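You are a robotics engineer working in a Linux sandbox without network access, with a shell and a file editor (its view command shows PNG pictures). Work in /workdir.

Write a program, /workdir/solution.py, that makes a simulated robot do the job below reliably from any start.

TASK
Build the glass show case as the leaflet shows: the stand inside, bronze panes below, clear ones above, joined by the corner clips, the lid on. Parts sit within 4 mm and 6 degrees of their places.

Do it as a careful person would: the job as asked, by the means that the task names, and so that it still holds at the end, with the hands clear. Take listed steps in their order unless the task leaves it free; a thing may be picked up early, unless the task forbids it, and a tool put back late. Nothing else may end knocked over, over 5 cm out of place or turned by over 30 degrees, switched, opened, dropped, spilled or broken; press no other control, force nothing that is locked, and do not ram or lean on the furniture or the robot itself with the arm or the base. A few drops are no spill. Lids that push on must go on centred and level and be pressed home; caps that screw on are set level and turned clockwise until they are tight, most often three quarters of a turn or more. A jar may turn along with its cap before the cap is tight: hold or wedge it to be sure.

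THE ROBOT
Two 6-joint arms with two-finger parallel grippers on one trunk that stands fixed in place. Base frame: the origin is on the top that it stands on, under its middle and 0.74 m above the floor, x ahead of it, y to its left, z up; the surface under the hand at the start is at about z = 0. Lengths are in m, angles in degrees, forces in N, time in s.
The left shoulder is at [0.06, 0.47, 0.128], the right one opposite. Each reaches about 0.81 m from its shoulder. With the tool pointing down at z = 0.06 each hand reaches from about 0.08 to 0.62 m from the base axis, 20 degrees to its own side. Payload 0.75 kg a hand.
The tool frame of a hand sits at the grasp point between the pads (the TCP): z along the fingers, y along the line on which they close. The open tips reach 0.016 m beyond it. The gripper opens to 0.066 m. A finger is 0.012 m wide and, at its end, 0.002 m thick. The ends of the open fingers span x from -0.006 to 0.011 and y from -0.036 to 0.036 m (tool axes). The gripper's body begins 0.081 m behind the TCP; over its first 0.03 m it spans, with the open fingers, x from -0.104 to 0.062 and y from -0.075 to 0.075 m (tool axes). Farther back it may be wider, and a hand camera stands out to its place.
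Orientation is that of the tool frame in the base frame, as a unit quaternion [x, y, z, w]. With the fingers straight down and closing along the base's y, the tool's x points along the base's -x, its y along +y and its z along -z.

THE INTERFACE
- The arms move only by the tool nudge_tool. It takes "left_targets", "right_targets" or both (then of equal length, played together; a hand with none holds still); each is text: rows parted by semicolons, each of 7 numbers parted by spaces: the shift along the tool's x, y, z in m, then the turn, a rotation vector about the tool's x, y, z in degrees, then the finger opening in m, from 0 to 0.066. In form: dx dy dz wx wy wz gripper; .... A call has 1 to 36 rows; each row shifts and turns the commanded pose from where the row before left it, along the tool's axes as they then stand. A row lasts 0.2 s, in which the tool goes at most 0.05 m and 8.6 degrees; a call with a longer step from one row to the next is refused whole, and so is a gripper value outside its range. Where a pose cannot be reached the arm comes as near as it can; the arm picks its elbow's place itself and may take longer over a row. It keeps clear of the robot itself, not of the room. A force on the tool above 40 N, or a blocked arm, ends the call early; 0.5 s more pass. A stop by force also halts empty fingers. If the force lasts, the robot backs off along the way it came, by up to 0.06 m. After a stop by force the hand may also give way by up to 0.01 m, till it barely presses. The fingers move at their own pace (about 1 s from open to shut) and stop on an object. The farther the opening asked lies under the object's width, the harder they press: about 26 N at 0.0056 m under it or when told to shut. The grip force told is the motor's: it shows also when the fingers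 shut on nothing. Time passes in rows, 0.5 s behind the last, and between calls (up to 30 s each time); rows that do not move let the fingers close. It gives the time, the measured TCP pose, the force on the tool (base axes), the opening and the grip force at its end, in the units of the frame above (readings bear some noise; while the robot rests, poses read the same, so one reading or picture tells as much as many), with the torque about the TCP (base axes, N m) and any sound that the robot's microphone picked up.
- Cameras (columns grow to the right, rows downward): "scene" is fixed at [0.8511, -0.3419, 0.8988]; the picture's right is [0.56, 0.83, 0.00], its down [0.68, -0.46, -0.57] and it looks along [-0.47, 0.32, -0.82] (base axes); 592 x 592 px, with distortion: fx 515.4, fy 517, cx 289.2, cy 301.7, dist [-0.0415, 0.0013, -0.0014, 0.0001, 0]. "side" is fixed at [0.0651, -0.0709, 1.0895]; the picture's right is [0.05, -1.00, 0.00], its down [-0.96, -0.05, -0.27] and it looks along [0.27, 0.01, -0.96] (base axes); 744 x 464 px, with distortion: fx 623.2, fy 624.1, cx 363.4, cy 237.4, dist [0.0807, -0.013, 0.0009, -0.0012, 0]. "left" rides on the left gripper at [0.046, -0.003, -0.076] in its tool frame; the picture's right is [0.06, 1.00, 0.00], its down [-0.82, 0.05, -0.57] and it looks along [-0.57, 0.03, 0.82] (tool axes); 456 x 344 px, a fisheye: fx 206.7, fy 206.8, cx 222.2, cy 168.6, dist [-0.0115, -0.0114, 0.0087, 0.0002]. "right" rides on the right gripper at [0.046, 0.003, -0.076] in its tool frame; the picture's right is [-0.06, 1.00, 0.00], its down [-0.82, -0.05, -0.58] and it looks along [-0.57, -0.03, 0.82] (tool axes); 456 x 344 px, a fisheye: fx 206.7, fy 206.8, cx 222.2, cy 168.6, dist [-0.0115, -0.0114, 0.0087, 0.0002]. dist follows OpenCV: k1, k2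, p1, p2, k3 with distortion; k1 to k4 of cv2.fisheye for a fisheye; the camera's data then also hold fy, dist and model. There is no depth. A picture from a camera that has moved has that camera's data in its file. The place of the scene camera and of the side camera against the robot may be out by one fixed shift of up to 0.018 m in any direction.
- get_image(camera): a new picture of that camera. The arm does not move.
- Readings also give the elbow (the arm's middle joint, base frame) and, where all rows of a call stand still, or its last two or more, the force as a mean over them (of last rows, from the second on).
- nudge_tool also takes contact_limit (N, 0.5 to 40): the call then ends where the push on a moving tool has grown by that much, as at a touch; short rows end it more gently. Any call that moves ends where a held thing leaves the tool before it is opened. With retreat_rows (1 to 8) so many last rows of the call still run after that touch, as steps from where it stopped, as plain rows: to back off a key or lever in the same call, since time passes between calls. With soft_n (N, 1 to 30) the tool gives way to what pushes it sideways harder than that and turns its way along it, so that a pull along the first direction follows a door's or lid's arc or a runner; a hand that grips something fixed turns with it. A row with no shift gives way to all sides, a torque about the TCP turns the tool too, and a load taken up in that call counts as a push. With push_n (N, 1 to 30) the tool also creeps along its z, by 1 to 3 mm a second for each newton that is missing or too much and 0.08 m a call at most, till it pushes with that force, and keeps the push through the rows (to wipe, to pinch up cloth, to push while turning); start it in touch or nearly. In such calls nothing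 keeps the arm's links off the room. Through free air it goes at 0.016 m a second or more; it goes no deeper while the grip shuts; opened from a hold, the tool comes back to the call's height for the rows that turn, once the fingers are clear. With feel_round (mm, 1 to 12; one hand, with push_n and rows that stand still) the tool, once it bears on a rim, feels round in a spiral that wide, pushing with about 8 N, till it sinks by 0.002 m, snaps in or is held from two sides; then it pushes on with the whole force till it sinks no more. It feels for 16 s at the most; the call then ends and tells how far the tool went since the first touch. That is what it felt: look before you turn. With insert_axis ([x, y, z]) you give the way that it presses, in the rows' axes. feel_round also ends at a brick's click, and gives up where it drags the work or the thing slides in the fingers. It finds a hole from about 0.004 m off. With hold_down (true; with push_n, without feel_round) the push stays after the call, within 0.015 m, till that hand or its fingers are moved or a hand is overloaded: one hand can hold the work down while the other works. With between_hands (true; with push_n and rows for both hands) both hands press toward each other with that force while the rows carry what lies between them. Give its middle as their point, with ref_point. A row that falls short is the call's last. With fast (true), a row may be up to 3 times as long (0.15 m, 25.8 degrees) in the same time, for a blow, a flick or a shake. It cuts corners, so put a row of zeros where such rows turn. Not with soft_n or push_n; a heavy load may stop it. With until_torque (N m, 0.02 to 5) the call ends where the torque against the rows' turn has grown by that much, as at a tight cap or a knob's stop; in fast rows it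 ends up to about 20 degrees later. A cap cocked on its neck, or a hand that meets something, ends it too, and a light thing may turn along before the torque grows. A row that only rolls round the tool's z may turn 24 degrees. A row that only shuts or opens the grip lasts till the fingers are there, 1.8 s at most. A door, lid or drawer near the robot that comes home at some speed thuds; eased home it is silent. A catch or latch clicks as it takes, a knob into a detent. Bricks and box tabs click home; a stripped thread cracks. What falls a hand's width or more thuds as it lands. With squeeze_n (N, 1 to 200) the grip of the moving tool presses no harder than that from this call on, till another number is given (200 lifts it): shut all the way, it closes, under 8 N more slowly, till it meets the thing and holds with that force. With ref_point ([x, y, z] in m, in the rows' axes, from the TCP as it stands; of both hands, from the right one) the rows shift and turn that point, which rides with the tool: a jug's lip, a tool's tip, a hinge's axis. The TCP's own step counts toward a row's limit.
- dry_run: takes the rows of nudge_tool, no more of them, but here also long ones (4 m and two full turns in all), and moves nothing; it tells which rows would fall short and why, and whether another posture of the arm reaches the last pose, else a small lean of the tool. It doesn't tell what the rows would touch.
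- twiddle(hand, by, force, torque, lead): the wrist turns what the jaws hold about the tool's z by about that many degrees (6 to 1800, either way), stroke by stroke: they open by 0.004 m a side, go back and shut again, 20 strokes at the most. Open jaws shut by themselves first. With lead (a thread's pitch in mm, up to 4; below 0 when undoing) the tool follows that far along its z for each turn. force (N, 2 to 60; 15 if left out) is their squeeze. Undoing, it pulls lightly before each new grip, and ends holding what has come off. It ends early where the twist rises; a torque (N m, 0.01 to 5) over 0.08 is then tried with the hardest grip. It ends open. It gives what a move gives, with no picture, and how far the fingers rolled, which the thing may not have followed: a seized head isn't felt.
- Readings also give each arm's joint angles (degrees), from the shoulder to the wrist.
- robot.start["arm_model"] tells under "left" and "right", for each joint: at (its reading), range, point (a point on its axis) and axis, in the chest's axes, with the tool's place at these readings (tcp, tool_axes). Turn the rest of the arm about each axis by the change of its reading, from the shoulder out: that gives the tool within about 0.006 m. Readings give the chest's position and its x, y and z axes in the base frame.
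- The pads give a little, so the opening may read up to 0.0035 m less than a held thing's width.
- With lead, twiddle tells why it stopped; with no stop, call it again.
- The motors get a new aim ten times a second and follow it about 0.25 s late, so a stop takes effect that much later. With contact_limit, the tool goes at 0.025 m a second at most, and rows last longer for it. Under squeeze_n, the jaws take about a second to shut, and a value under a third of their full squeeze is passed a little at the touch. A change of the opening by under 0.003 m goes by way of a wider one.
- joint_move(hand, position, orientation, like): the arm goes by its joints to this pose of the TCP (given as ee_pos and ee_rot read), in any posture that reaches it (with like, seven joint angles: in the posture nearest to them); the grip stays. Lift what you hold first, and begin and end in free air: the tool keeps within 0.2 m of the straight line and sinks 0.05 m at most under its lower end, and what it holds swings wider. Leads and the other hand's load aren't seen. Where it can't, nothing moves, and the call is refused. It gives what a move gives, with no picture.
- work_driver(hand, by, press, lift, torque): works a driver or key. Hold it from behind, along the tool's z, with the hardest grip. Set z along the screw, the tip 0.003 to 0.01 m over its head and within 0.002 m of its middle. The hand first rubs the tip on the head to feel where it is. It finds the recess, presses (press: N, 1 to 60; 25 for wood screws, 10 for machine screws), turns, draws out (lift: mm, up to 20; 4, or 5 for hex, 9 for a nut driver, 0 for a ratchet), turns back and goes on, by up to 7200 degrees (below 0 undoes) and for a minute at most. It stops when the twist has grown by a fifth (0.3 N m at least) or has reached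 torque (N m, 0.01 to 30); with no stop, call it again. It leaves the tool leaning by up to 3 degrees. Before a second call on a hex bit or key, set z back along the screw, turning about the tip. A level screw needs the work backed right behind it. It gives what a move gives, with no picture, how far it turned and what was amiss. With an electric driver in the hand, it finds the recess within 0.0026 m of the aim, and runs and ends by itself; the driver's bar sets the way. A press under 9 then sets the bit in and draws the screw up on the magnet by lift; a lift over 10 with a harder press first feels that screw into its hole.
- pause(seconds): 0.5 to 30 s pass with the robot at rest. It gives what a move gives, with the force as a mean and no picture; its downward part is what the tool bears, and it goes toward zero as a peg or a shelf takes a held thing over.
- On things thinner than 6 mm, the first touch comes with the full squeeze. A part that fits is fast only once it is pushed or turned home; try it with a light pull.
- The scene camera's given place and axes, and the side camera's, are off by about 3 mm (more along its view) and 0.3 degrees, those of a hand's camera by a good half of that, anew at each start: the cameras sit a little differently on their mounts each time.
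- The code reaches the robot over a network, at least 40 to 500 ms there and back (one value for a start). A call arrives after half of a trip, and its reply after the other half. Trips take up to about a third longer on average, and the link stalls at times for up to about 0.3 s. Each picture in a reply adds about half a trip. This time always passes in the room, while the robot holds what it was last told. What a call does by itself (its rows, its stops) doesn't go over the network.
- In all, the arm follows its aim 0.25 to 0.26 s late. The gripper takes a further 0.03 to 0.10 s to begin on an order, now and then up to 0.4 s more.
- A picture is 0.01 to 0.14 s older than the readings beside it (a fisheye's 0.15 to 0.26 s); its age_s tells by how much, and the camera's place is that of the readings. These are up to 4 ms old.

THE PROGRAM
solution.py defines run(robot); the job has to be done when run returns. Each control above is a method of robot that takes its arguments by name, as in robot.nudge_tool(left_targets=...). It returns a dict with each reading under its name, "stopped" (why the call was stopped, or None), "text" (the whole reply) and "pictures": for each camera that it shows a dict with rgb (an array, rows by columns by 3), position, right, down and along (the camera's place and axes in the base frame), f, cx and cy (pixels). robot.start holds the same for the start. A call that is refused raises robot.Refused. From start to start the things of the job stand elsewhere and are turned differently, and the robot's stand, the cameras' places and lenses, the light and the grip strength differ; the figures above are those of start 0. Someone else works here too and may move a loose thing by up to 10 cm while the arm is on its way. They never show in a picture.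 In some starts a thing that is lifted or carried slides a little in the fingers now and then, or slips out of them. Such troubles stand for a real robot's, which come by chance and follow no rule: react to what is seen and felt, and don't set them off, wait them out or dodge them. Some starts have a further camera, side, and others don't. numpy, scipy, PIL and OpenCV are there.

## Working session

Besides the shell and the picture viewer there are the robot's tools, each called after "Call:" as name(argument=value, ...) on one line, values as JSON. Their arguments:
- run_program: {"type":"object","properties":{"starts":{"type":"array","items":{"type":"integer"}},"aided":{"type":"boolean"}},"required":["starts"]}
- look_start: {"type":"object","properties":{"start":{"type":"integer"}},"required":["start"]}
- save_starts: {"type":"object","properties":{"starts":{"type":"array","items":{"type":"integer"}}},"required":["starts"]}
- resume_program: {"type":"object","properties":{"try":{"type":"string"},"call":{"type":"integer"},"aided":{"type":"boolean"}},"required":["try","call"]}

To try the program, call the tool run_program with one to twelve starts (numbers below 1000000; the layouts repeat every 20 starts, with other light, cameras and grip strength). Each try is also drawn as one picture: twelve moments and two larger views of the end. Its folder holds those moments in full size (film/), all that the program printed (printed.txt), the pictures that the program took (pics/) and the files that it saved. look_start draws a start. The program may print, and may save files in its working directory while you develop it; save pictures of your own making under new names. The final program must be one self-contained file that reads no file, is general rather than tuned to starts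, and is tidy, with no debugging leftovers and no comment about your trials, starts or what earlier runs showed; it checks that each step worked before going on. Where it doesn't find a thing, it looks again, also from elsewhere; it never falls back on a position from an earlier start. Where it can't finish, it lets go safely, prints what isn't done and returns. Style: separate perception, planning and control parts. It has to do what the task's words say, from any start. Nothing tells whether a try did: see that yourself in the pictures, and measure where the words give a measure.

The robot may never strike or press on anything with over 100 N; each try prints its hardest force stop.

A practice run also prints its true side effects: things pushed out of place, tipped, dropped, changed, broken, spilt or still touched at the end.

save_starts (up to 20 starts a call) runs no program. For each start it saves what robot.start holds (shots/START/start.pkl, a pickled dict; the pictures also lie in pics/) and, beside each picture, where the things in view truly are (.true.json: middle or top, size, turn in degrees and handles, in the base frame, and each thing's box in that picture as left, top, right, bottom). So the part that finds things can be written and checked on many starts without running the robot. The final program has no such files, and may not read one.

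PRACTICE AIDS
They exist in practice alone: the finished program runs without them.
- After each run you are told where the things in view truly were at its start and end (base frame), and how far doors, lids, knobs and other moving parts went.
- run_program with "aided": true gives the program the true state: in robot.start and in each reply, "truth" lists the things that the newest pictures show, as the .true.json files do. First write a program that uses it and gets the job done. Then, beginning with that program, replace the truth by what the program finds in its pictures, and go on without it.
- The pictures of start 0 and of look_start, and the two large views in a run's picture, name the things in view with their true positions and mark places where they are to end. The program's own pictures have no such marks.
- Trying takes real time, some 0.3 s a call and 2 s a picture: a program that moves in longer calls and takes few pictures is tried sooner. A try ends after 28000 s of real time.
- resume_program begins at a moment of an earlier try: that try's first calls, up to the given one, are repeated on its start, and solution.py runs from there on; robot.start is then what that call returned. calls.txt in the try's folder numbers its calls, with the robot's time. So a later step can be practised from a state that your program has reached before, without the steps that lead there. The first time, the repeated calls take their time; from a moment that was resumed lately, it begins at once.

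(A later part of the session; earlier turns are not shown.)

Call:
run_program(starts=[503,505,507,509,511,513,514,515,516,518,519,524], aided=true)

```text
start 503: the program ran to its end; ended at 1932 s after 626 calls; force stops 0; side effects: none; picture: runs/027_start503/film.png
truly, at the start (base frame, m): display stand middle [0.418, 0.312, 0.049], turned 71.0 degrees; case lid middle [0.288, -0.396, 0.037], turned -175.0 degrees; bronze pane middle [0.26, 0.125, 0.07], turned -90.0 degrees; clear pane middle [0.26, -0.225, 0.07], turned -90.0 degrees; corner clip middle [0.233, 0.305, 0.031], turned 57.0 degrees; bronze pane middle [0.302, 0.125, 0.07], turned -90.0 degrees; clear pane middle [0.302, -0.225, 0.07], turned -90.0 degrees; corner clip middle [0.169, 0.299, 0.031], turned -132.0 degrees; bronze pane middle [0.344, 0.125, 0.07], turned -90.0 degrees; clear pane middle [0.344, -0.225, 0.07], turned -90.0 degrees; corner clip middle [0.312, 0.304, 0.031], turned 68.0 degrees; bronze pane middle [0.386, 0.125, 0.07], turned -90.0 degrees; clear pane middle [0.386, -0.225, 0.07], turned -90.0 degrees; corner clip middle [0.335, 0.245, 0.031], turned -180.0 degrees; case plinth middle [0.255, -0.05, 0.029], turned -90.0 degrees; show case job board middle [0.285, -0.05, 0.016], turned -90.0 degrees
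truly, at the end (base frame, m): display stand middle [0.255, -0.05, 0.061], turned 10.0 degrees; case lid middle [0.288, -0.396, 0.037], turned -175.0 degrees; bronze pane middle [0.255, 0.011, 0.082], turned 0.0 degrees; clear pane middle [0.26, -0.225, 0.07], turned -90.0 degrees; corner clip middle [0.233, 0.305, 0.031], turned 57.0 degrees; bronze pane middle [0.255, -0.111, 0.082], turned 90.0 degrees; clear pane middle [0.302, -0.225, 0.07], turned -90.0 degrees; corner clip middle [0.169, 0.299, 0.031], turned -132.0 degrees; bronze pane middle [0.194, -0.05, 0.082], turned 81.0 degrees; clear pane middle [0.344, -0.225, 0.07], turned -90.0 degrees; corner clip middle [0.312, 0.304, 0.031], turned 68.0 degrees; bronze pane middle [0.316, -0.051, 0.082], turned -90.0 degrees; clear pane middle [0.386, -0.225, 0.07], turned -90.0 degrees; corner clip middle [0.335, 0.245, 0.031], turned -180.0 degrees; show case leaflet middle [0.565, -0.384, 0.133], turned -89.0 degrees; case plinth middle [0.255, -0.05, 0.029], turned -90.0 degrees
ane slipped out of the right hand.
239 PANESEARCH 6 0.58 at 72.9 77.2 97.9 tilt 0 err -0.1 -0.8 -0.1 truetilt 90
239 SCOOP left cost 1.2 pad 73.1 95.2 137.4 slant 0 grip -18.0 0.0 94.0
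246 SALVAGED
279   slide 10.0
Setback: the bronze pane lay badly in the fingers.
298 PANESEARCH 6 0.41 at 169.9 47.4 59.5 tilt 32 err 38.9 -127.6 -10.5 truetilt 0
309 DROPPED bronze pane row 7
Setback: the bronze pane slipped out of the right hand.
323 PANESEARCH 6 none
335 PANESEARCH 6 0.52 at 47.3 -70.4 66.7 tilt 57 err 108.3 -70.4 -15.3 truetilt 90
335 SCOOP left cost 1.9 pad 68.7 -42.8 89.4 slant 15 grip -18.0 0.0 94.0
Setback: the fingers missed the bronze pane.
355 PANESEARCH 6 none
367 PANESEARCH 6 0.41 at 161.3 -202.6 77.2 tilt 29 err 222.3 -202.6 -4.8 truetilt 90
367 SCOOP right cost 1.8 pad 161.9 -242.1 77.5 slant 0 grip 0.0 0.0 94.0
Setback: the fingers missed the bronze pane.
390 PANESEARCH 6 none
402 PANESEARCH 6 none
414 PANESEARCH 6 0.62 at 6.3 -67.4 98.0 tilt 7 err 67.3 -67.4 16.0 truetilt 90
414 SCOOP right cost 0.9 pad 3.2 -71.8 137.1 slant 0 grip 0.0 0.0 94.0
Setback: the fingers missed the bronze pane.
438 PANESEARCH 6 0.41 at 166.2 -106.8 158.3 tilt 4 err 166.2 -167.8 76.3 truetilt 180
438 SCOOP right cost 1.1 pad 173.1 -105.7 197.2 slant 0 grip 0.0 0.0 94.0
Setback: the fingers missed the bronze pane.
460 PANESEARCH 6 0.44 at 354.0 124.8 48.1 tilt 48 err 223.0 -50.2 -21.9 truetilt 0
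460 SCOOP left cost 1.1 pad 330.7 137.8 74.4 slant 15 grip 0.0 0.0 94.0
Setback: the bronze pane is not where it was.
475 PANESEARCH 6 0.83 at 200.5 292.6 53.3 tilt 7 err 69.5 117.6 -16.7 truetilt 0
475 SCOOP left cost 0.9 pad 204.5 296.8 92.3 slant 0 grip 0.0 0.0 94.0
Setback: the fingers missed the bronze pane.
497 PANESEARCH 6 0.48 at 130.4 175.1 85.9 tilt 0 err -0.6 0.1 15.9 truetilt 0
497 NO SALVAGE
543 SCOOP left cost 0.9 pad 129.7 174.7 125.4 slant 0 grip 0.0 0.0 94.0
Setback: the fingers missed the bronze pane.
565 PANESEARCH 6 0.52 at 23.1 131.8 87.6 tilt 3 err -0.9 -0.2 -4.4 truetilt 7
565 SCOOP left cost 0.9 pad 24.3 137.2 126.8 slant 0 grip 0.0 0.0 94.0
573 SALVAGED
Setback: there is no way to move the bronze pane.
574 DROPPED bronze pane row 3
Setback: the bronze pane slipped out of the left hand.
589 PANESEARCH 6 0.63 at 76.9 159.1 34.5 tilt 90 err -0.1 0.1 0.5 truetilt 90
589 SCOOP right cost 4.0 pad 113.4 129.9 46.2 slant 40 grip 36.0 0.0 99.0
598 SALVAGED
Giving up: dev stop.
Not built in: 4 x clip, 4 x clear pane, 1 x lid.
calls 626 real 4759 in calls 1847

start 505: the program ran to its end; ended at 324 s after 106 calls; force stops 0; side effects: none; picture: runs/027_start505/film.png
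truly, at the start (base frame, m): display stand middle [0.463, 0.333, 0.049], turned 15.0 degrees; case lid middle [0.327, -0.413, 0.037], turned 145.0 degrees; bronze pane middle [0.31, 0.125, 0.07], turned -90.0 degrees; clear pane middle [0.31, -0.225, 0.07], turned -90.0 degrees; corner clip middle [0.242, 0.296, 0.031], turned -111.0 degrees; bronze pane middle [0.352, 0.125, 0.07], turned -90.0 degrees; clear pane middle [0.352, -0.225, 0.07], turned -90.0 degrees; corner clip middle [0.223, 0.229, 0.031], turned -81.0 degrees; bronze pane middle [0.394, 0.125, 0.07], turned -90.0 degrees; clear pane middle [0.394, -0.225, 0.07], turned -90.0 degrees; corner clip middle [0.329, 0.372, 0.031], turned -167.0 degrees; bronze pane middle [0.436, 0.125, 0.07], turned -90.0 degrees; clear pane middle [0.436, -0.225, 0.07], turned -90.0 degrees; corner clip middle [0.376, 0.266, 0.031], turned 75.0 degrees; case plinth middle [0.305, -0.05, 0.029], turned -90.0 degrees; show case leaflet middle [0.61, -0.38, 0.133], turned -90.0 degrees
truly, at the end (base frame, m): display stand middle [0.305, -0.05, 0.061], turned -13.0 degrees; case lid middle [0.327, -0.413, 0.037], turned 145.0 degrees; bronze pane middle [0.23, 0.006, 0.046], turned -130.0 degrees; clear pane middle [0.31, -0.225, 0.07], turned -90.0 degrees; corner clip middle [0.242, 0.296, 0.031], turned -111.0 degrees; bronze pane middle [0.352, 0.125, 0.07], turned -90.0 degrees; clear pane middle [0.352, -0.225, 0.07], turned -90.0 degrees; corner clip middle [0.223, 0.229, 0.031], turned -81.0 degrees; bronze pane middle [0.394, 0.125, 0.07], turned -90.0 degrees; clear pane middle [0.394, -0.225, 0.07], turned -90.0 degrees; corner clip middle [0.329, 0.372, 0.031], turned -167.0 degrees; bronze pane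 middle [0.436, 0.125, 0.07], turned -90.0 degrees; clear pane middle [0.436, -0.225, 0.07], turned -90.0 degrees; corner clip middle [0.376, 0.266, 0.031], turned 75.0 degrees; show case leaflet middle [0.61, -0.38, 0.133], turned -90.0 degrees; case plinth middle [0.305, -0.05, 0.029], turned -90.0 degrees
29 DROPPLAN ('bronze pane', (0, 1, 2, 3), 'clip')
68 DROPPED bronze pane row 9
Setback: the bronze pane slipped out of the right hand.
82 PANESEARCH 6 none
94 PANESEARCH 6 0.58 at -122.0 -256.3 57.7 tilt 20 err -47.0 -312.3 11.7 truetilt 90
94 SCOOP right cost 0.9 pad -109.5 -255.9 95.2 slant 0 grip 0.0 0.0 94.0
Setback: the fingers missed the bronze pane.
Giving up: a bronze pane cannot be found.
Not built in: 4 x bronze pane, 4 x clip, 4 x clear pane, 1 x lid.
calls 106 real 774 in calls 348

start 507: the program ran to its end; ended at 1878 s after 669 calls; force stops 0; side effects: none; picture: runs/027_start507/film.png
truly, at the start (base frame, m): display stand middle [0.432, 0.163, 0.049], turned -61.0 degrees; case lid middle [0.313, -0.44, 0.037], turned 106.0 degrees; bronze pane middle [0.26, 0.125, 0.07], turned -90.0 degrees; clear pane middle [0.26, -0.225, 0.07], turned -90.0 degrees; corner clip middle [0.248, 0.304, 0.031], turned 15.0 degrees; bronze pane middle [0.302, 0.125, 0.07], turned -90.0 degrees; clear pane middle [0.302, -0.225, 0.07], turned -90.0 degrees; corner clip middle [0.213, 0.172, 0.031], turned 0.0 degrees; bronze pane middle [0.344, 0.125, 0.07], turned -90.0 degrees; clear pane middle [0.344, -0.225, 0.07], turned -90.0 degrees; corner clip middle [0.348, 0.287, 0.031], turned 3.0 degrees; bronze pane middle [0.386, 0.125, 0.07], turned -90.0 degrees; clear pane middle [0.386, -0.225, 0.07], turned -90.0 degrees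; corner clip middle [0.335, 0.245, 0.031], turned -180.0 degrees; show case leaflet middle [0.568, -0.354, 0.133], turned -90.0 degrees; case plinth middle [0.255, -0.05, 0.029], turned -90.0 degrees
truly, at the end (base frame, m): display stand middle [0.255, -0.05, 0.061], turned 89.0 degrees; case lid middle [0.313, -0.44, 0.037], turned 106.0 degrees; bronze pane middle [0.255, -0.111, 0.082], turned 180.0 degrees; clear pane middle [0.236, -0.238, 0.034], turned -100.0 degrees; corner clip middle [0.308, 0.002, 0.138], turned 0.0 degrees; bronze pane middle [0.195, -0.05, 0.082], turned -90.0 degrees; clear pane middle [0.287, -0.187, 0.038], turned -90.0 degrees; corner clip middle [0.308, -0.103, 0.138], turned -91.0 degrees; bronze pane middle [0.317, -0.05, 0.082], turned 90.0 degrees; clear pane middle [0.348, -0.225, 0.07], turned -90.0 degrees; corner clip middle [0.203, -0.102, 0.138], turned -180.0 degrees; bronze pane middle [0.255, 0.011, 0.082], turned 180.0 degrees; clear pane middle [0.386, -0.225, 0.07], turned -90.0 degrees; corner clip middle [0.203, 0.002, 0.138], turned 90.0 degrees; show case leaflet middle [0.568, -0.354, 0.133], turned -90.0 degrees; case plinth middle [0.256, -0.05, 0.029], turned -90.0 degrees
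47 DROPPLAN ('clear pane', (0, 1), 'lid')
380 DROPPED clear pane row 8
Setback: the clear pane slipped out of the right hand.
394 PANESEARCH 6 none
407 PANESEARCH 6 0.38 at 176.8 -183.2 92.2 tilt 56 err 45.8 -8.2 22.2 truetilt 0
407 SCOOP right cost 2.1 pad 181.3 -215.8 95.7 slant 30 grip 0.0 0.0 94.0
Setback: the clear pane is not where it was.
422 PANESEARCH 6 none
434 PANESEARCH 6 none
443 DROPPED clear pane row 7
Setback: the clear pane slipped out of the right hand.
457 PANESEARCH 6 0.41 at 137.2 -302.6 65.2 tilt 49 err 6.2 -127.6 -4.8 truetilt 0
457 SCOOP right cost 1.3 pad 131.9 -338.8 73.7 slant 15 grip 0.0 0.0 94.0
Setback: the clear pane is not where it was.
473 PANESEARCH 6 0.62 at -30.6 -213.3 30.2 tilt 78 err 0.4 -0.3 0.2 truetilt 79
473 DRAG right 11.5 27.7
Setback: the clear pane had to be slid to where it can be taken.
489 PANESEARCH 6 0.39 at 163.6 -302.8 65.1 tilt 36 err 32.6 -127.8 -4.9 truetilt 0
489 SCOOP right cost 1.2 pad 152.5 -336.9 81.7 slant 0 grip 0.0 0.0 94.0
Setback: the fingers missed the clear pane.
511 PANESEARCH 6 none
523 PANESEARCH 6 none
535 PANESEARCH 6 0.41 at 166.8 -49.3 55.4 tilt 37 err 35.8 125.7 -14.6 truetilt 0
535 SCOOP left cost 1.6 pad 157.7 -13.5 74.6 slant 15 grip 18.0 0.0 94.0
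Setback: the clear pane is not where it was.
550 PANESEARCH 6 none
562 PANESEARCH 6 none
574 PANESEARCH 6 none
586 PANESEARCH 6 none
598 PANESEARCH 6 0.41 at 157.1 292.4 61.7 tilt 40 err 125.1 429.4 23.7 truetilt 91
598 SCOOP left cost 0.9 pad 132.2 294.8 92.3 slant 0 grip 0.0 0.0 94.0
Setback: the fingers missed the clear pane.
619 PANESEARCH 6 none
631 PANESEARCH 6 none
643 PANESEARCH 6 none
655 PANESEARCH 6 none
667 PANESEARCH 6 none
Giving up: a clear pane cannot be found.
Not built in: 3 x clear pane, 1 x lid.
calls 669 real 4827 in calls 2052

start 509: the program ran to its end; ended at 1400 s after 575 calls; force stops 0; side effects: none; picture: runs/027_start509/film.png
truly, at the start (base frame, m): display stand middle [0.387, 0.254, 0.049], turned 132.0 degrees; case lid middle [0.298, -0.485, 0.034], turned 1.0 degrees; bronze pane middle [0.26, 0.125, 0.07], turned -90.0 degrees; clear pane middle [0.26, -0.225, 0.07], turned -90.0 degrees; corner clip middle [0.242, 0.396, 0.016], turned 174.0 degrees; bronze pane middle [0.302, 0.125, 0.07], turned -90.0 degrees; clear pane middle [0.302, -0.225, 0.07], turned -90.0 degrees; corner clip middle [0.196, 0.269, 0.031], turned 113.0 degrees; bronze pane middle [0.344, 0.125, 0.07], turned -90.0 degrees; clear pane middle [0.344, -0.225, 0.07], turned -90.0 degrees; corner clip middle [0.303, 0.39, 0.016], turned -145.0 degrees; bronze pane middle [0.386, 0.125, 0.07], turned -90.0 degrees; clear pane middle [0.386, -0.225, 0.07], turned -90.0 degrees; corner clip middle [0.316, 0.264, 0.031], turned -144.0 degrees; show case leaflet middle [0.56, -0.38, 0.133], turned -90.0 degrees
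truly, at the end (base frame, m): display stand middle [0.255, -0.05, 0.061], turned 131.0 degrees; case lid middle [0.298, -0.485, 0.034], turned 1.0 degrees; bronze pane middle [0.255, -0.111, 0.082], turned -180.0 degrees; clear pane middle [0.318, -0.05, 0.193], turned 144.0 degrees; corner clip middle [0.203, 0.003, 0.137], turned 90.0 degrees; bronze pane middle [0.194, -0.05, 0.082], turned -90.0 degrees; clear pane middle [0.256, -0.112, 0.193], turned 0.0 degrees; corner clip middle [0.202, -0.103, 0.137], turned -180.0 degrees; bronze pane middle [0.317, -0.049, 0.082], turned 90.0 degrees; clear pane middle [0.258, 0.011, 0.193], turned 180.0 degrees; corner clip middle [0.31, -0.103, 0.138], turned -90.0 degrees; bronze pane middle [0.256, 0.011, 0.082], turned 0.0 degrees; clear pane middle [0.194, -0.05, 0.193], turned 90.0 degrees; corner clip middle [0.31, 0.003, 0.138], turned 0.0 degrees; show case leaflet middle [0.56, -0.38, 0.133], turned -90.0 degrees; case plinth middle [0.255, -0.05, 0.029], turned -90.0 degrees
28 DROPPLAN ('clear pane', (0, 1), 'lid')
316 DROPPED clear pane row 4
Setback: the clear pane slipped out of the right hand.
330 PANESEARCH 6 none
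342 PANESEARCH 6 0.61 at -12.4 -167.5 33.5 tilt 73 err 0.6 -0.5 0.5 truetilt 73
342 DRAG right -27.7 11.5
Setback: the clear pane had to be slid to where it can be taken.
358 PANESEARCH 6 0.41 at -12.4 -5.1 183.7 tilt 68 err -63.4 169.9 113.7 truetilt 5
358 SCOOP right cost 0.9 pad -9.9 -41.4 199.0 slant 0 grip 0.0 0.0 94.0
Setback: the clear pane is not where it was.
372 PANESEARCH 6 0.46 at 180.6 -176.0 59.2 tilt 25 err 49.6 -1.0 -10.8 truetilt 0
372 SCOOP right cost 2.4 pad 173.9 -176.0 87.1 slant 40 grip 0.0 0.0 94.0
Setback: the fingers missed the clear pane.
394 PANESEARCH 6 0.77 at -23.2 -160.7 31.3 tilt 75 err -0.2 0.3 0.3 truetilt 76
394 DRAG right 11.5 -27.7
Setback: the clear pane had to be slid to where it can be taken.
410 PANESEARCH 6 0.68 at -14.1 -178.1 33.3 tilt 73 err -0.1 -0.1 0.3 truetilt 73
410 SCOOP right cost 3.0 pad 0.5 -210.1 47.2 slant 40 grip 18.0 0.0 99.0
418 SALVAGED
452 DROPPED clear pane row 8
Setback: the clear pane slipped out of the right hand.
466 PANESEARCH 6 0.71 at 15.2 -169.5 33.7 tilt 89 err -0.8 -0.5 -0.3 truetilt 90
466 SCOOP right cost 2.6 pad -19.9 -168.2 45.1 slant 30 grip 0.0 0.0 99.0
474 SALVAGED
Giving up: dev stop.
Not built in: 1 x lid.
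calls 575 real 4119 in calls 1843

start 511: the program ran to its end; ended at 2283 s after 640 calls; force stops 0; side effects: none; picture: runs/027_start511/film.png
truly, at the start (base frame, m): display stand middle [0.443, 0.247, 0.049], turned -142.0 degrees; case lid middle [0.313, -0.445, 0.037], turned 103.0 degrees; bronze pane middle [0.26, 0.125, 0.07], turned -90.0 degrees; clear pane middle [0.26, -0.225, 0.07], turned -90.0 degrees; corner clip middle [0.195, 0.307, 0.031], turned 129.0 degrees; bronze pane middle [0.302, 0.125, 0.07], turned -90.0 degrees; clear pane middle [0.302, -0.225, 0.07], turned -90.0 degrees; corner clip middle [0.206, 0.191, 0.031], turned -12.0 degrees; bronze pane middle [0.344, 0.125, 0.07], turned -90.0 degrees; clear pane middle [0.344, -0.225, 0.07], turned -90.0 degrees; corner clip middle [0.297, 0.304, 0.031], turned 93.0 degrees; bronze pane middle [0.386, 0.125, 0.07], turned -90.0 degrees; clear pane middle [0.386, -0.225, 0.07], turned -90.0 degrees; corner clip middle [0.317, 0.228, 0.031], turned -113.0 degrees; show case leaflet middle [0.56, -0.38, 0.133], turned -90.0 degrees; case plinth middle [0.255, -0.05, 0.029], turned -90.0 degrees
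truly, at the end (base frame, m): display stand middle [0.255, -0.05, 0.061], turned 9.0 degrees; case lid middle [0.313, -0.445, 0.037], turned 103.0 degrees; bronze pane middle [0.238, 0.085, 0.04], turned -96.0 degrees; clear pane middle [0.26, -0.225, 0.07], turned -90.0 degrees; corner clip middle [0.195, 0.307, 0.031], turned 129.0 degrees; bronze pane middle [0.369, 0.053, 0.04], turned -34.0 degrees; clear pane middle [0.302, -0.225, 0.07], turned -90.0 degrees; corner clip middle [0.206, 0.191, 0.031], turned -12.0 degrees; bronze pane middle [0.255, 0.011, 0.082], turned 180.0 degrees; clear pane middle [0.344, -0.225, 0.07], turned -90.0 degrees; corner clip middle [0.297, 0.304, 0.031], turned 93.0 degrees; bronze pane middle [0.194, -0.05, 0.082], turned -90.0 degrees; clear pane middle [0.386, -0.225, 0.07], turned -90.0 degrees; corner clip middle [0.317, 0.228, 0.031], turned -113.0 degrees; show case leaflet middle [0.56, -0.38, 0.133], turned -90.0 degrees; case plinth middle [0.255, -0.05, 0.029], turned -90.0 degrees
: the bronze pane is not where it was.
393 PANESEARCH 6 0.54 at 203.8 -231.9 65.3 tilt 5 err 137.8 -268.9 -32.7 truetilt 0
393 NO SALVAGE
393 SCOOP right cost 1.1 pad 202.8 -234.9 102.6 slant 15 grip 0.0 0.0 94.0
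Setback: the fingers missed the bronze pane.
415 PANESEARCH 6 0.43 at 200.9 -324.0 67.0 tilt 3 err 134.9 -361.0 -31.0 truetilt 0
415 NO SALVAGE
415 SCOOP right cost 1.0 pad 202.2 -320.1 106.3 slant 0 grip 0.0 0.0 94.0
Setback: the fingers missed the bronze pane.
437 PANESEARCH 6 0.43 at 242.2 -467.2 79.1 tilt 30 err 176.2 -504.2 -18.9 truetilt 0
437 NO SALVAGE
437 NO SALVAGE
472 NO SALVAGE
472 NO SALVAGE
Setback: there is no way to move the bronze pane.
485 PANESEARCH 6 0.39 at 240.9 -483.0 79.0 tilt 30 err 301.9 -483.0 -3.0 truetilt 0
485 NO SALVAGE
485 NO SALVAGE
Setback: there is no way to move the bronze pane.
497 PANESEARCH 6 0.44 at 190.5 -332.2 66.0 tilt 8 err 251.5 -332.2 -16.0 truetilt 0
497 NO SALVAGE
497 SCOOP right cost 0.9 pad 186.0 -334.3 105.2 slant 0 grip 0.0 0.0 94.0
Setback: the fingers missed the bronze pane.
519 PANESEARCH 6 0.62 at 195.2 -150.1 72.4 tilt 1 err 81.2 -253.1 32.4 truetilt 96
519 NO SALVAGE
519 SCOOP right cost 0.9 pad 195.0 -149.4 111.9 slant 0 grip 0.0 0.0 94.0
Setback: the fingers missed the bronze pane.
542 PANESEARCH 6 0.49 at 198.7 -314.5 66.3 tilt 1 err 259.7 -314.5 -15.7 truetilt 0
542 NO SALVAGE
542 SCOOP right cost 1.0 pad 198.5 -318.4 105.6 slant 0 grip 0.0 0.0 94.0
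Setback: the fingers missed the bronze pane.
564 PANESEARCH 6 0.43 at 207.3 -187.6 69.7 tilt 10 err 93.3 -290.6 29.7 truetilt 96
564 NO SALVAGE
564 SCOOP right cost 1.1 pad 210.0 -188.4 107.1 slant 15 grip 0.0 0.0 94.0
Setback: the fingers missed the bronze pane.
585 PANESEARCH 6 0.51 at 182.1 -317.8 74.3 tilt 18 err 243.1 -317.8 -7.7 truetilt 0
585 NO SALVAGE
585 SCOOP right cost 0.9 pad 170.4 -315.3 111.9 slant 0 grip 0.0 0.0 94.0
Setback: the fingers missed the bronze pane.
607 PANESEARCH 6 0.43 at 195.8 -381.1 67.3 tilt 3 err 256.8 -381.1 -14.7 truetilt 0
607 NO SALVAGE
607 SCOOP right cost 0.9 pad 194.5 -380.3 106.8 slant 0 grip 0.0 0.0 94.0
Setback: the fingers missed the bronze pane.
629 PANESEARCH 6 0.52 at 186.7 -263.8 53.7 tilt 17 err 247.7 -263.8 -28.3 truetilt 0
629 NO SALVAGE
629 SCOOP right cost 1.1 pad 175.6 -260.5 91.5 slant 0 grip 0.0 0.0 94.0
Setback: the fingers missed the bronze pane.
Giving up: too many steps have failed.
Not built in: 2 x bronze pane, 4 x clip, 4 x clear pane, 1 x lid.
calls 640 real 5260 in calls 1922

start 513: the program ran to its end; ended at 1718 s after 478 calls; force stops 0; side effects: none; picture: runs/027_start513/film.png
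truly, at the start (base frame, m): display stand middle [0.387, 0.245, 0.049], turned -174.0 degrees; case lid middle [0.299, -0.396, 0.037], turned -170.0 degrees; bronze pane middle [0.26, 0.125, 0.07], turned -90.0 degrees; clear pane middle [0.26, -0.225, 0.07], turned -90.0 degrees; corner clip middle [0.197, 0.36, 0.031], turned -75.0 degrees; bronze pane middle [0.302, 0.125, 0.07], turned -90.0 degrees; clear pane middle [0.302, -0.225, 0.07], turned -90.0 degrees; corner clip middle [0.226, 0.309, 0.031], turned -135.0 degrees; bronze pane middle [0.344, 0.125, 0.07], turned -90.0 degrees; clear pane middle [0.344, -0.225, 0.07], turned -90.0 degrees; corner clip middle [0.289, 0.402, 0.016], turned -77.0 degrees; bronze pane middle [0.386, 0.125, 0.07], turned -90.0 degrees; clear pane middle [0.386, -0.225, 0.07], turned -90.0 degrees; corner clip middle [0.356, 0.343, 0.031], turned -90.0 degrees; case plinth middle [0.255, -0.05, 0.029], turned -90.0 degrees; show case job board middle [0.285, -0.05, 0.016], turned -90.0 degrees
truly, at the end (base frame, m): display stand middle [0.255, -0.051, 0.061], turned -174.0 degrees; case lid middle [0.299, -0.397, 0.037], turned -170.0 degrees; bronze pane middle [0.102, -0.026, 0.014], turned -91.0 degrees; clear pane middle [0.26, -0.226, 0.07], turned -90.0 degrees; corner clip middle [0.198, 0.359, 0.031], turned -75.0 degrees; bronze pane middle [0.194, -0.051, 0.082], turned -90.0 degrees; clear pane middle [0.302, -0.226, 0.07], turned -90.0 degrees; corner clip middle [0.227, 0.308, 0.031], turned -135.0 degrees; bronze pane middle [0.316, -0.051, 0.082], turned -3.0 degrees; clear pane middle [0.344, -0.226, 0.07], turned -90.0 degrees; corner clip middle [0.289, 0.402, 0.016], turned -77.0 degrees;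 bronze pane middle [0.256, 0.01, 0.082], turned 180.0 degrees; clear pane middle [0.386, -0.226, 0.07], turned -90.0 degrees; corner clip middle [0.357, 0.342, 0.031], turned -90.0 degrees; show case leaflet middle [0.568, -0.363, 0.133], turned -90.0 degrees; case plinth middle [0.255, -0.051, 0.029], turned -90.0 degrees
ALVAGE
Setback: there is no way to move the bronze pane.
290 PANESEARCH 6 0.79 at -152.8 24.8 15.3 tilt 78 err 0.2 0.8 1.3 truetilt 78
290 NO SALVAGE
Setback: there is no way to move the bronze pane.
302 PANESEARCH 6 0.39 at -191.4 4.0 43.8 tilt 40 err -38.4 -20.0 29.8 truetilt 78
302 NO SALVAGE
Setback: there is no way to move the bronze pane.
320 PANESEARCH 6 0.79 at -152.8 25.2 14.9 tilt 78 err 0.2 1.2 0.9 truetilt 78
320 NO SALVAGE
Setback: there is no way to move the bronze pane.
332 PANESEARCH 6 0.83 at -153.5 24.7 14.4 tilt 78 err -0.5 0.7 0.4 truetilt 78
332 NO SALVAGE
Setback: there is no way to move the bronze pane.
344 PANESEARCH 6 0.82 at -153.2 24.5 14.5 tilt 78 err -0.2 0.5 0.5 truetilt 78
344 NO SALVAGE
Setback: there is no way to move the bronze pane.
356 PANESEARCH 6 0.74 at -152.2 25.2 15.6 tilt 78 err 0.8 1.2 1.6 truetilt 78
356 NO SALVAGE
Setback: there is no way to move the bronze pane.
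368 PANESEARCH 6 0.77 at -153.4 24.6 14.8 tilt 78 err -0.4 0.6 0.8 truetilt 78
368 NO SALVAGE
Setback: there is no way to move the bronze pane.
380 PANESEARCH 6 0.79 at -153.4 24.3 14.5 tilt 79 err -0.4 0.3 0.5 truetilt 78
380 NO SALVAGE
Setback: there is no way to move the bronze pane.
392 PANESEARCH 6 0.84 at -153.2 24.4 14.8 tilt 79 err -0.2 0.4 0.8 truetilt 78
392 NO SALVAGE
Setback: there is no way to move the bronze pane.
404 PANESEARCH 6 0.82 at -153.3 24.3 14.7 tilt 79 err -0.3 0.3 0.7 truetilt 78
404 NO SALVAGE
Setback: there is no way to move the bronze pane.
416 PANESEARCH 6 0.78 at -153.4 24.4 14.7 tilt 79 err -0.4 0.4 0.7 truetilt 78
416 NO SALVAGE
Setback: there is no way to move the bronze pane.
428 PANESEARCH 6 0.78 at -153.6 24.3 14.3 tilt 79 err -0.6 0.3 0.3 truetilt 78
428 NO SALVAGE
Setback: there is no way to move the bronze pane.
440 PANESEARCH 6 0.82 at -153.5 24.3 14.4 tilt 78 err -0.5 0.3 0.4 truetilt 78
440 NO SALVAGE
Setback: there is no way to move the bronze pane.
452 PANESEARCH 6 0.80 at -153.5 24.2 14.4 tilt 79 err -0.5 0.2 0.4 truetilt 78
452 NO SALVAGE
Setback: there is no way to move the bronze pane.
464 PANESEARCH 6 0.79 at -153.2 24.5 14.8 tilt 79 err -0.2 0.5 0.8 truetilt 78
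464 NO SALVAGE
Setback: there is no way to move the bronze pane.
476 PANESEARCH 6 0.82 at -153.1 24.6 15.0 tilt 79 err -0.1 0.6 1.0 truetilt 78
476 NO SALVAGE
Setback: there is no way to move the bronze pane.
Giving up: too many steps have failed.
Not built in: 1 x bronze pane, 4 x clip, 4 x clear pane, 1 x lid.
calls 478 real 4846 in calls 1634

start 514: the program ran to its end; ended at 1177 s after 353 calls; force stops 0; side effects: case low1 is still touched; case low2 is still touched; picture: runs/027_start514/film.png
truly, at the start (base frame, m): display stand middle [0.465, 0.348, 0.049], turned -154.0 degrees; case lid middle [0.347, -0.443, 0.037], turned 176.0 degrees; bronze pane middle [0.31, 0.125, 0.07], turned -90.0 degrees; clear pane middle [0.31, -0.225, 0.07], turned -90.0 degrees; corner clip middle [0.355, 0.322, 0.031], turned 176.0 degrees; bronze pane middle [0.352, 0.125, 0.07], turned -90.0 degrees; clear pane middle [0.352, -0.225, 0.07], turned -90.0 degrees; corner clip middle [0.293, 0.271, 0.031], turned -34.0 degrees; bronze pane middle [0.394, 0.125, 0.07], turned -90.0 degrees; clear pane middle [0.394, -0.225, 0.07], turned -90.0 degrees; corner clip middle [0.396, 0.372, 0.031], turned -137.0 degrees; bronze pane middle [0.436, 0.125, 0.07], turned -90.0 degrees; clear pane middle [0.436, -0.225, 0.07], turned -90.0 degrees; corner clip middle [0.408, 0.243, 0.031], turned 157.0 degrees; case plinth middle [0.305, -0.05, 0.029], turned -90.0 degrees; show case job board middle [0.335, -0.05, 0.016], turned -90.0 degrees
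truly, at the end (base frame, m): display stand middle [0.305, -0.05, 0.061], turned 174.0 degrees; case lid middle [0.347, -0.443, 0.037], turned 176.0 degrees; bronze pane middle [0.305, 0.012, 0.082], turned -96.0 degrees; clear pane middle [0.31, -0.225, 0.07], turned -90.0 degrees; corner clip middle [0.355, 0.322, 0.031], turned 176.0 degrees; bronze pane middle [0.262, 0.464, 0.143], turned -9.0 degrees; clear pane middle [0.352, -0.225, 0.07], turned -90.0 degrees; corner clip middle [0.293, 0.271, 0.031], turned -34.0 degrees; bronze pane middle [0.276, 0.456, 0.16], turned -165.0 degrees; clear pane middle [0.394, -0.225, 0.07], turned -90.0 degrees; corner clip middle [0.396, 0.372, 0.031], turned -137.0 degrees; bronze pane middle [0.436, 0.125, 0.07], turned -90.0 degrees; clear pane middle [0.436, -0.225, 0.07], turned -90.0 degrees; corner clip middle [0.408, 0.243, 0.031], turned 157.0 degrees; show case leaflet middle [0.61, -0.38, 0.133], turned -90.0 degrees; case plinth middle [0.305, -0.049, 0.029], turned -90.0 degrees
s missed the bronze pane.
119 PANESEARCH 6 0.45 at 66.9 -8.9 65.8 tilt 34 err 78.9 -91.9 20.8 truetilt 94
119 SCOOP right cost 1.4 pad 45.7 -14.6 98.7 slant 0 grip 0.0 0.0 94.0
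Setback: the fingers missed the bronze pane.
139 PANESEARCH 6 0.46 at -95.9 -109.0 61.8 tilt 41 err -83.9 -192.0 16.8 truetilt 94
139 SCOOP right cost 1.4 pad -72.0 -108.1 95.8 slant 15 grip -18.0 0.0 94.0
Setback: the bronze pane is not where it was.
154 PANESEARCH 6 0.71 at -12.5 82.1 46.4 tilt 82 err -0.5 -0.9 1.4 truetilt 94
154 SCOOP left cost 2.5 pad -42.0 98.5 49.8 slant 40 grip 18.0 0.0 94.0
161 SALVAGED
201 DROPPED bronze pane row 12
Setback: the bronze pane slipped out of the right hand.
215 PANESEARCH 6 none
227 PANESEARCH 6 0.39 at 70.0 -112.0 87.5 tilt 1 err 70.0 -174.0 5.5 truetilt 90
227 SCOOP right cost 1.1 pad 69.4 -112.2 127.0 slant 0 grip 0.0 0.0 94.0
Setback: the bronze pane is not where it was.
242 PANESEARCH 6 0.57 at 172.5 -233.3 61.4 tilt 29 err 172.5 -295.3 -20.6 truetilt 90
242 SCOOP right cost 1.4 pad 158.5 -252.0 95.8 slant 15 grip 18.0 0.0 94.0
Setback: the fingers missed the bronze pane.
263 PANESEARCH 6 0.51 at 241.4 -486.9 76.5 tilt 29 err 241.4 -548.9 -5.5 truetilt 90
263 NO SALVAGE
Setback: something is in the way of the left hand.
279 PANESEARCH 6 0.68 at 35.9 156.7 83.7 tilt 20 err -0.1 -0.3 0.7 truetilt 90
279 NO SALVAGE
Setback: the fingers missed the bronze pane.
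299 PANESEARCH 6 0.57 at 48.1 174.5 85.3 tilt 6 err -2.9 1.5 15.3 truetilt 5
299 NO SALVAGE
Setback: the fingers missed the bronze pane.
317 PANESEARCH 6 0.68 at 46.9 155.7 86.6 tilt 5 err -1.1 0.7 1.6 truetilt 90
317 NO SALVAGE
317 SCOOP left cost 0.9 pad 49.6 155.9 126.0 slant 0 grip 0.0 0.0 94.0
325 SALVAGED
Setback: there is no way to move the bronze pane.
Setback: the bronze pane has slid in the fingers.
Setback: the bronze pane has slid in the fingers.
Setback: the bronze pane has slid in the fingers.
Setback: the bronze pane has slid in the fingers.
Setback: the bronze pane has slid in the fingers.
Setback: the bronze pane has slid in the fingers.
Setback: there is no way to move the bronze pane.
Setback: there is no way to move the bronze pane.
Setback: there is no way to move the bronze pane.
Setback: there is no way to move the bronze pane.
Setback: there is no way to move the bronze pane.
Setback: there is no way to move the bronze pane.
Giving up: too many steps have failed.
Not built in: 3 x bronze pane, 4 x clip, 4 x clear pane, 1 x lid.
calls 353 real 3527 in calls 1209

start 515: the program ran to its end; ended at 1542 s after 492 calls; force stops 0; side effects: none; picture: runs/027_start515/film.png
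truly, at the start (base frame, m): display stand middle [0.449, 0.269, 0.049], turned -121.0 degrees; case lid middle [0.318, -0.461, 0.037], turned 8.0 degrees; bronze pane middle [0.26, 0.125, 0.07], turned -90.0 degrees; clear pane middle [0.26, -0.225, 0.07], turned -90.0 degrees; corner clip middle [0.206, 0.347, 0.031], turned 112.0 degrees; bronze pane middle [0.302, 0.125, 0.07], turned -90.0 degrees; clear pane middle [0.302, -0.225, 0.07], turned -90.0 degrees; corner clip middle [0.266, 0.269, 0.031], turned 36.0 degrees; bronze pane middle [0.344, 0.125, 0.07], turned -90.0 degrees; clear pane middle [0.344, -0.225, 0.07], turned -90.0 degrees; corner clip middle [0.362, 0.295, 0.031], turned 13.0 degrees; bronze pane middle [0.386, 0.125, 0.07], turned -90.0 degrees; clear pane middle [0.386, -0.225, 0.07], turned -90.0 degrees; corner clip middle [0.346, 0.234, 0.031], turned 17.0 degrees; case plinth middle [0.255, -0.05, 0.029], turned -90.0 degrees; show case job board middle [0.285, -0.05, 0.016], turned -90.0 degrees
truly, at the end (base frame, m): display stand middle [0.255, -0.051, 0.061], turned 30.0 degrees; case lid middle [0.318, -0.461, 0.037], turned 7.0 degrees; bronze pane middle [0.194, -0.05, 0.082], turned 90.0 degrees; clear pane middle [0.255, -0.112, 0.082], turned -180.0 degrees; corner clip middle [0.206, 0.347, 0.031], turned 112.0 degrees; bronze pane middle [0.255, 0.01, 0.082], turned -180.0 degrees; clear pane middle [0.302, -0.225, 0.07], turned -90.0 degrees; corner clip middle [0.266, 0.269, 0.031], turned 36.0 degrees; bronze pane middle [0.475, 0.26, 0.014], turned 55.0 degrees; clear pane middle [0.344, -0.225, 0.07], turned -90.0 degrees; corner clip middle [0.362, 0.295, 0.031], turned 13.0 degrees; bronze pane middle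 [0.317, 0.1, 0.074], turned -90.0 degrees; clear pane middle [0.386, -0.225, 0.07], turned -90.0 degrees; corner clip middle [0.346, 0.234, 0.031], turned 17.0 degrees; show case leaflet middle [0.565, -0.388, 0.133], turned -91.0 degrees; case plinth middle [0.255, -0.051, 0.029], turned -90.0 degrees
ALVAGE
Setback: there is no way to move the bronze pane.
309 PANESEARCH 6 0.84 at 219.9 310.0 14.6 tilt 81 err -0.1 -0.0 0.6 truetilt 83
309 NO SALVAGE
Setback: there is no way to move the bronze pane.
321 PANESEARCH 6 0.84 at 220.2 310.1 14.5 tilt 82 err 0.2 0.1 0.5 truetilt 83
321 NO SALVAGE
Setback: there is no way to move the bronze pane.
333 PANESEARCH 6 0.84 at 219.9 310.1 15.2 tilt 81 err -0.1 0.1 1.2 truetilt 83
333 NO SALVAGE
Setback: there is no way to move the bronze pane.
345 PANESEARCH 6 0.88 at 219.9 309.9 14.8 tilt 81 err -0.1 -0.1 0.8 truetilt 83
345 NO SALVAGE
Setback: there is no way to move the bronze pane.
357 PANESEARCH 6 0.84 at 219.8 310.1 15.1 tilt 81 err -0.2 0.1 1.1 truetilt 83
357 NO SALVAGE
Setback: there is no way to move the bronze pane.
369 PANESEARCH 6 0.83 at 220.1 310.0 14.7 tilt 81 err 0.1 0.0 0.7 truetilt 83
369 NO SALVAGE
Setback: there is no way to move the bronze pane.
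381 PANESEARCH 6 0.88 at 220.0 310.0 14.9 tilt 82 err -0.0 -0.0 0.9 truetilt 83
381 NO SALVAGE
Setback: there is no way to move the bronze pane.
393 PANESEARCH 6 0.84 at 220.0 310.0 14.6 tilt 81 err -0.0 0.0 0.6 truetilt 83
393 NO SALVAGE
Setback: there is no way to move the bronze pane.
405 PANESEARCH 6 0.84 at 220.3 310.1 14.4 tilt 81 err 0.3 0.1 0.4 truetilt 83
405 NO SALVAGE
Setback: there is no way to move the bronze pane.
417 PANESEARCH 6 0.83 at 220.0 310.0 14.9 tilt 81 err -0.0 0.0 0.9 truetilt 83
417 NO SALVAGE
Setback: there is no way to move the bronze pane.
429 PANESEARCH 6 0.89 at 219.9 310.0 14.8 tilt 81 err -0.1 0.0 0.8 truetilt 83
429 NO SALVAGE
Setback: there is no way to move the bronze pane.
441 PANESEARCH 6 0.85 at 219.9 310.1 14.7 tilt 81 err -0.1 0.1 0.7 truetilt 83
441 NO SALVAGE
Setback: there is no way to move the bronze pane.
453 PANESEARCH 6 0.85 at 219.9 310.3 15.3 tilt 81 err -0.1 0.3 1.3 truetilt 83
453 NO SALVAGE
Setback: there is no way to move the bronze pane.
465 PANESEARCH 6 0.82 at 220.0 310.0 14.7 tilt 82 err -0.0 0.0 0.7 truetilt 83
465 NO SALVAGE
Setback: there is no way to move the bronze pane.
477 PANESEARCH 6 0.84 at 219.9 310.4 14.6 tilt 82 err -0.1 0.4 0.6 truetilt 83
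477 NO SALVAGE
Setback: there is no way to move the bronze pane.
489 PANESEARCH 6 0.88 at 219.9 310.2 14.8 tilt 81 err -0.1 0.2 0.8 truetilt 83
489 NO SALVAGE
Setback: there is no way to move the bronze pane.
Giving up: too many steps have failed.
Not built in: 1 x bronze pane, 4 x clip, 4 x clear pane, 1 x lid.
calls 492 real 4295 in calls 1558

start 516: the program ran to its end; ended at 1433 s after 443 calls; force stops 0; side effects: none; picture: runs/027_start516/film.png
truly, at the start (base frame, m): display stand middle [0.436, 0.296, 0.049], turned -22.0 degrees; case lid middle [0.367, -0.446, 0.037], turned -91.0 degrees; bronze pane middle [0.26, 0.125, 0.07], turned -90.0 degrees; clear pane middle [0.26, -0.225, 0.07], turned -90.0 degrees; corner clip middle [0.232, 0.335, 0.031], turned 116.0 degrees; bronze pane middle [0.302, 0.125, 0.07], turned -90.0 degrees; clear pane middle [0.302, -0.225, 0.07], turned -90.0 degrees; corner clip middle [0.221, 0.228, 0.031], turned 106.0 degrees; bronze pane middle [0.344, 0.125, 0.07], turned -90.0 degrees; clear pane middle [0.344, -0.225, 0.07], turned -90.0 degrees; corner clip middle [0.327, 0.349, 0.031], turned 77.0 degrees; bronze pane middle [0.386, 0.125, 0.07], turned -90.0 degrees; clear pane middle [0.386, -0.225, 0.07], turned -90.0 degrees; corner clip middle [0.365, 0.225, 0.031], turned 116.0 degrees; case plinth middle [0.255, -0.05, 0.029], turned -90.0 degrees; show case job board middle [0.285, -0.05, 0.016], turned -90.0 degrees
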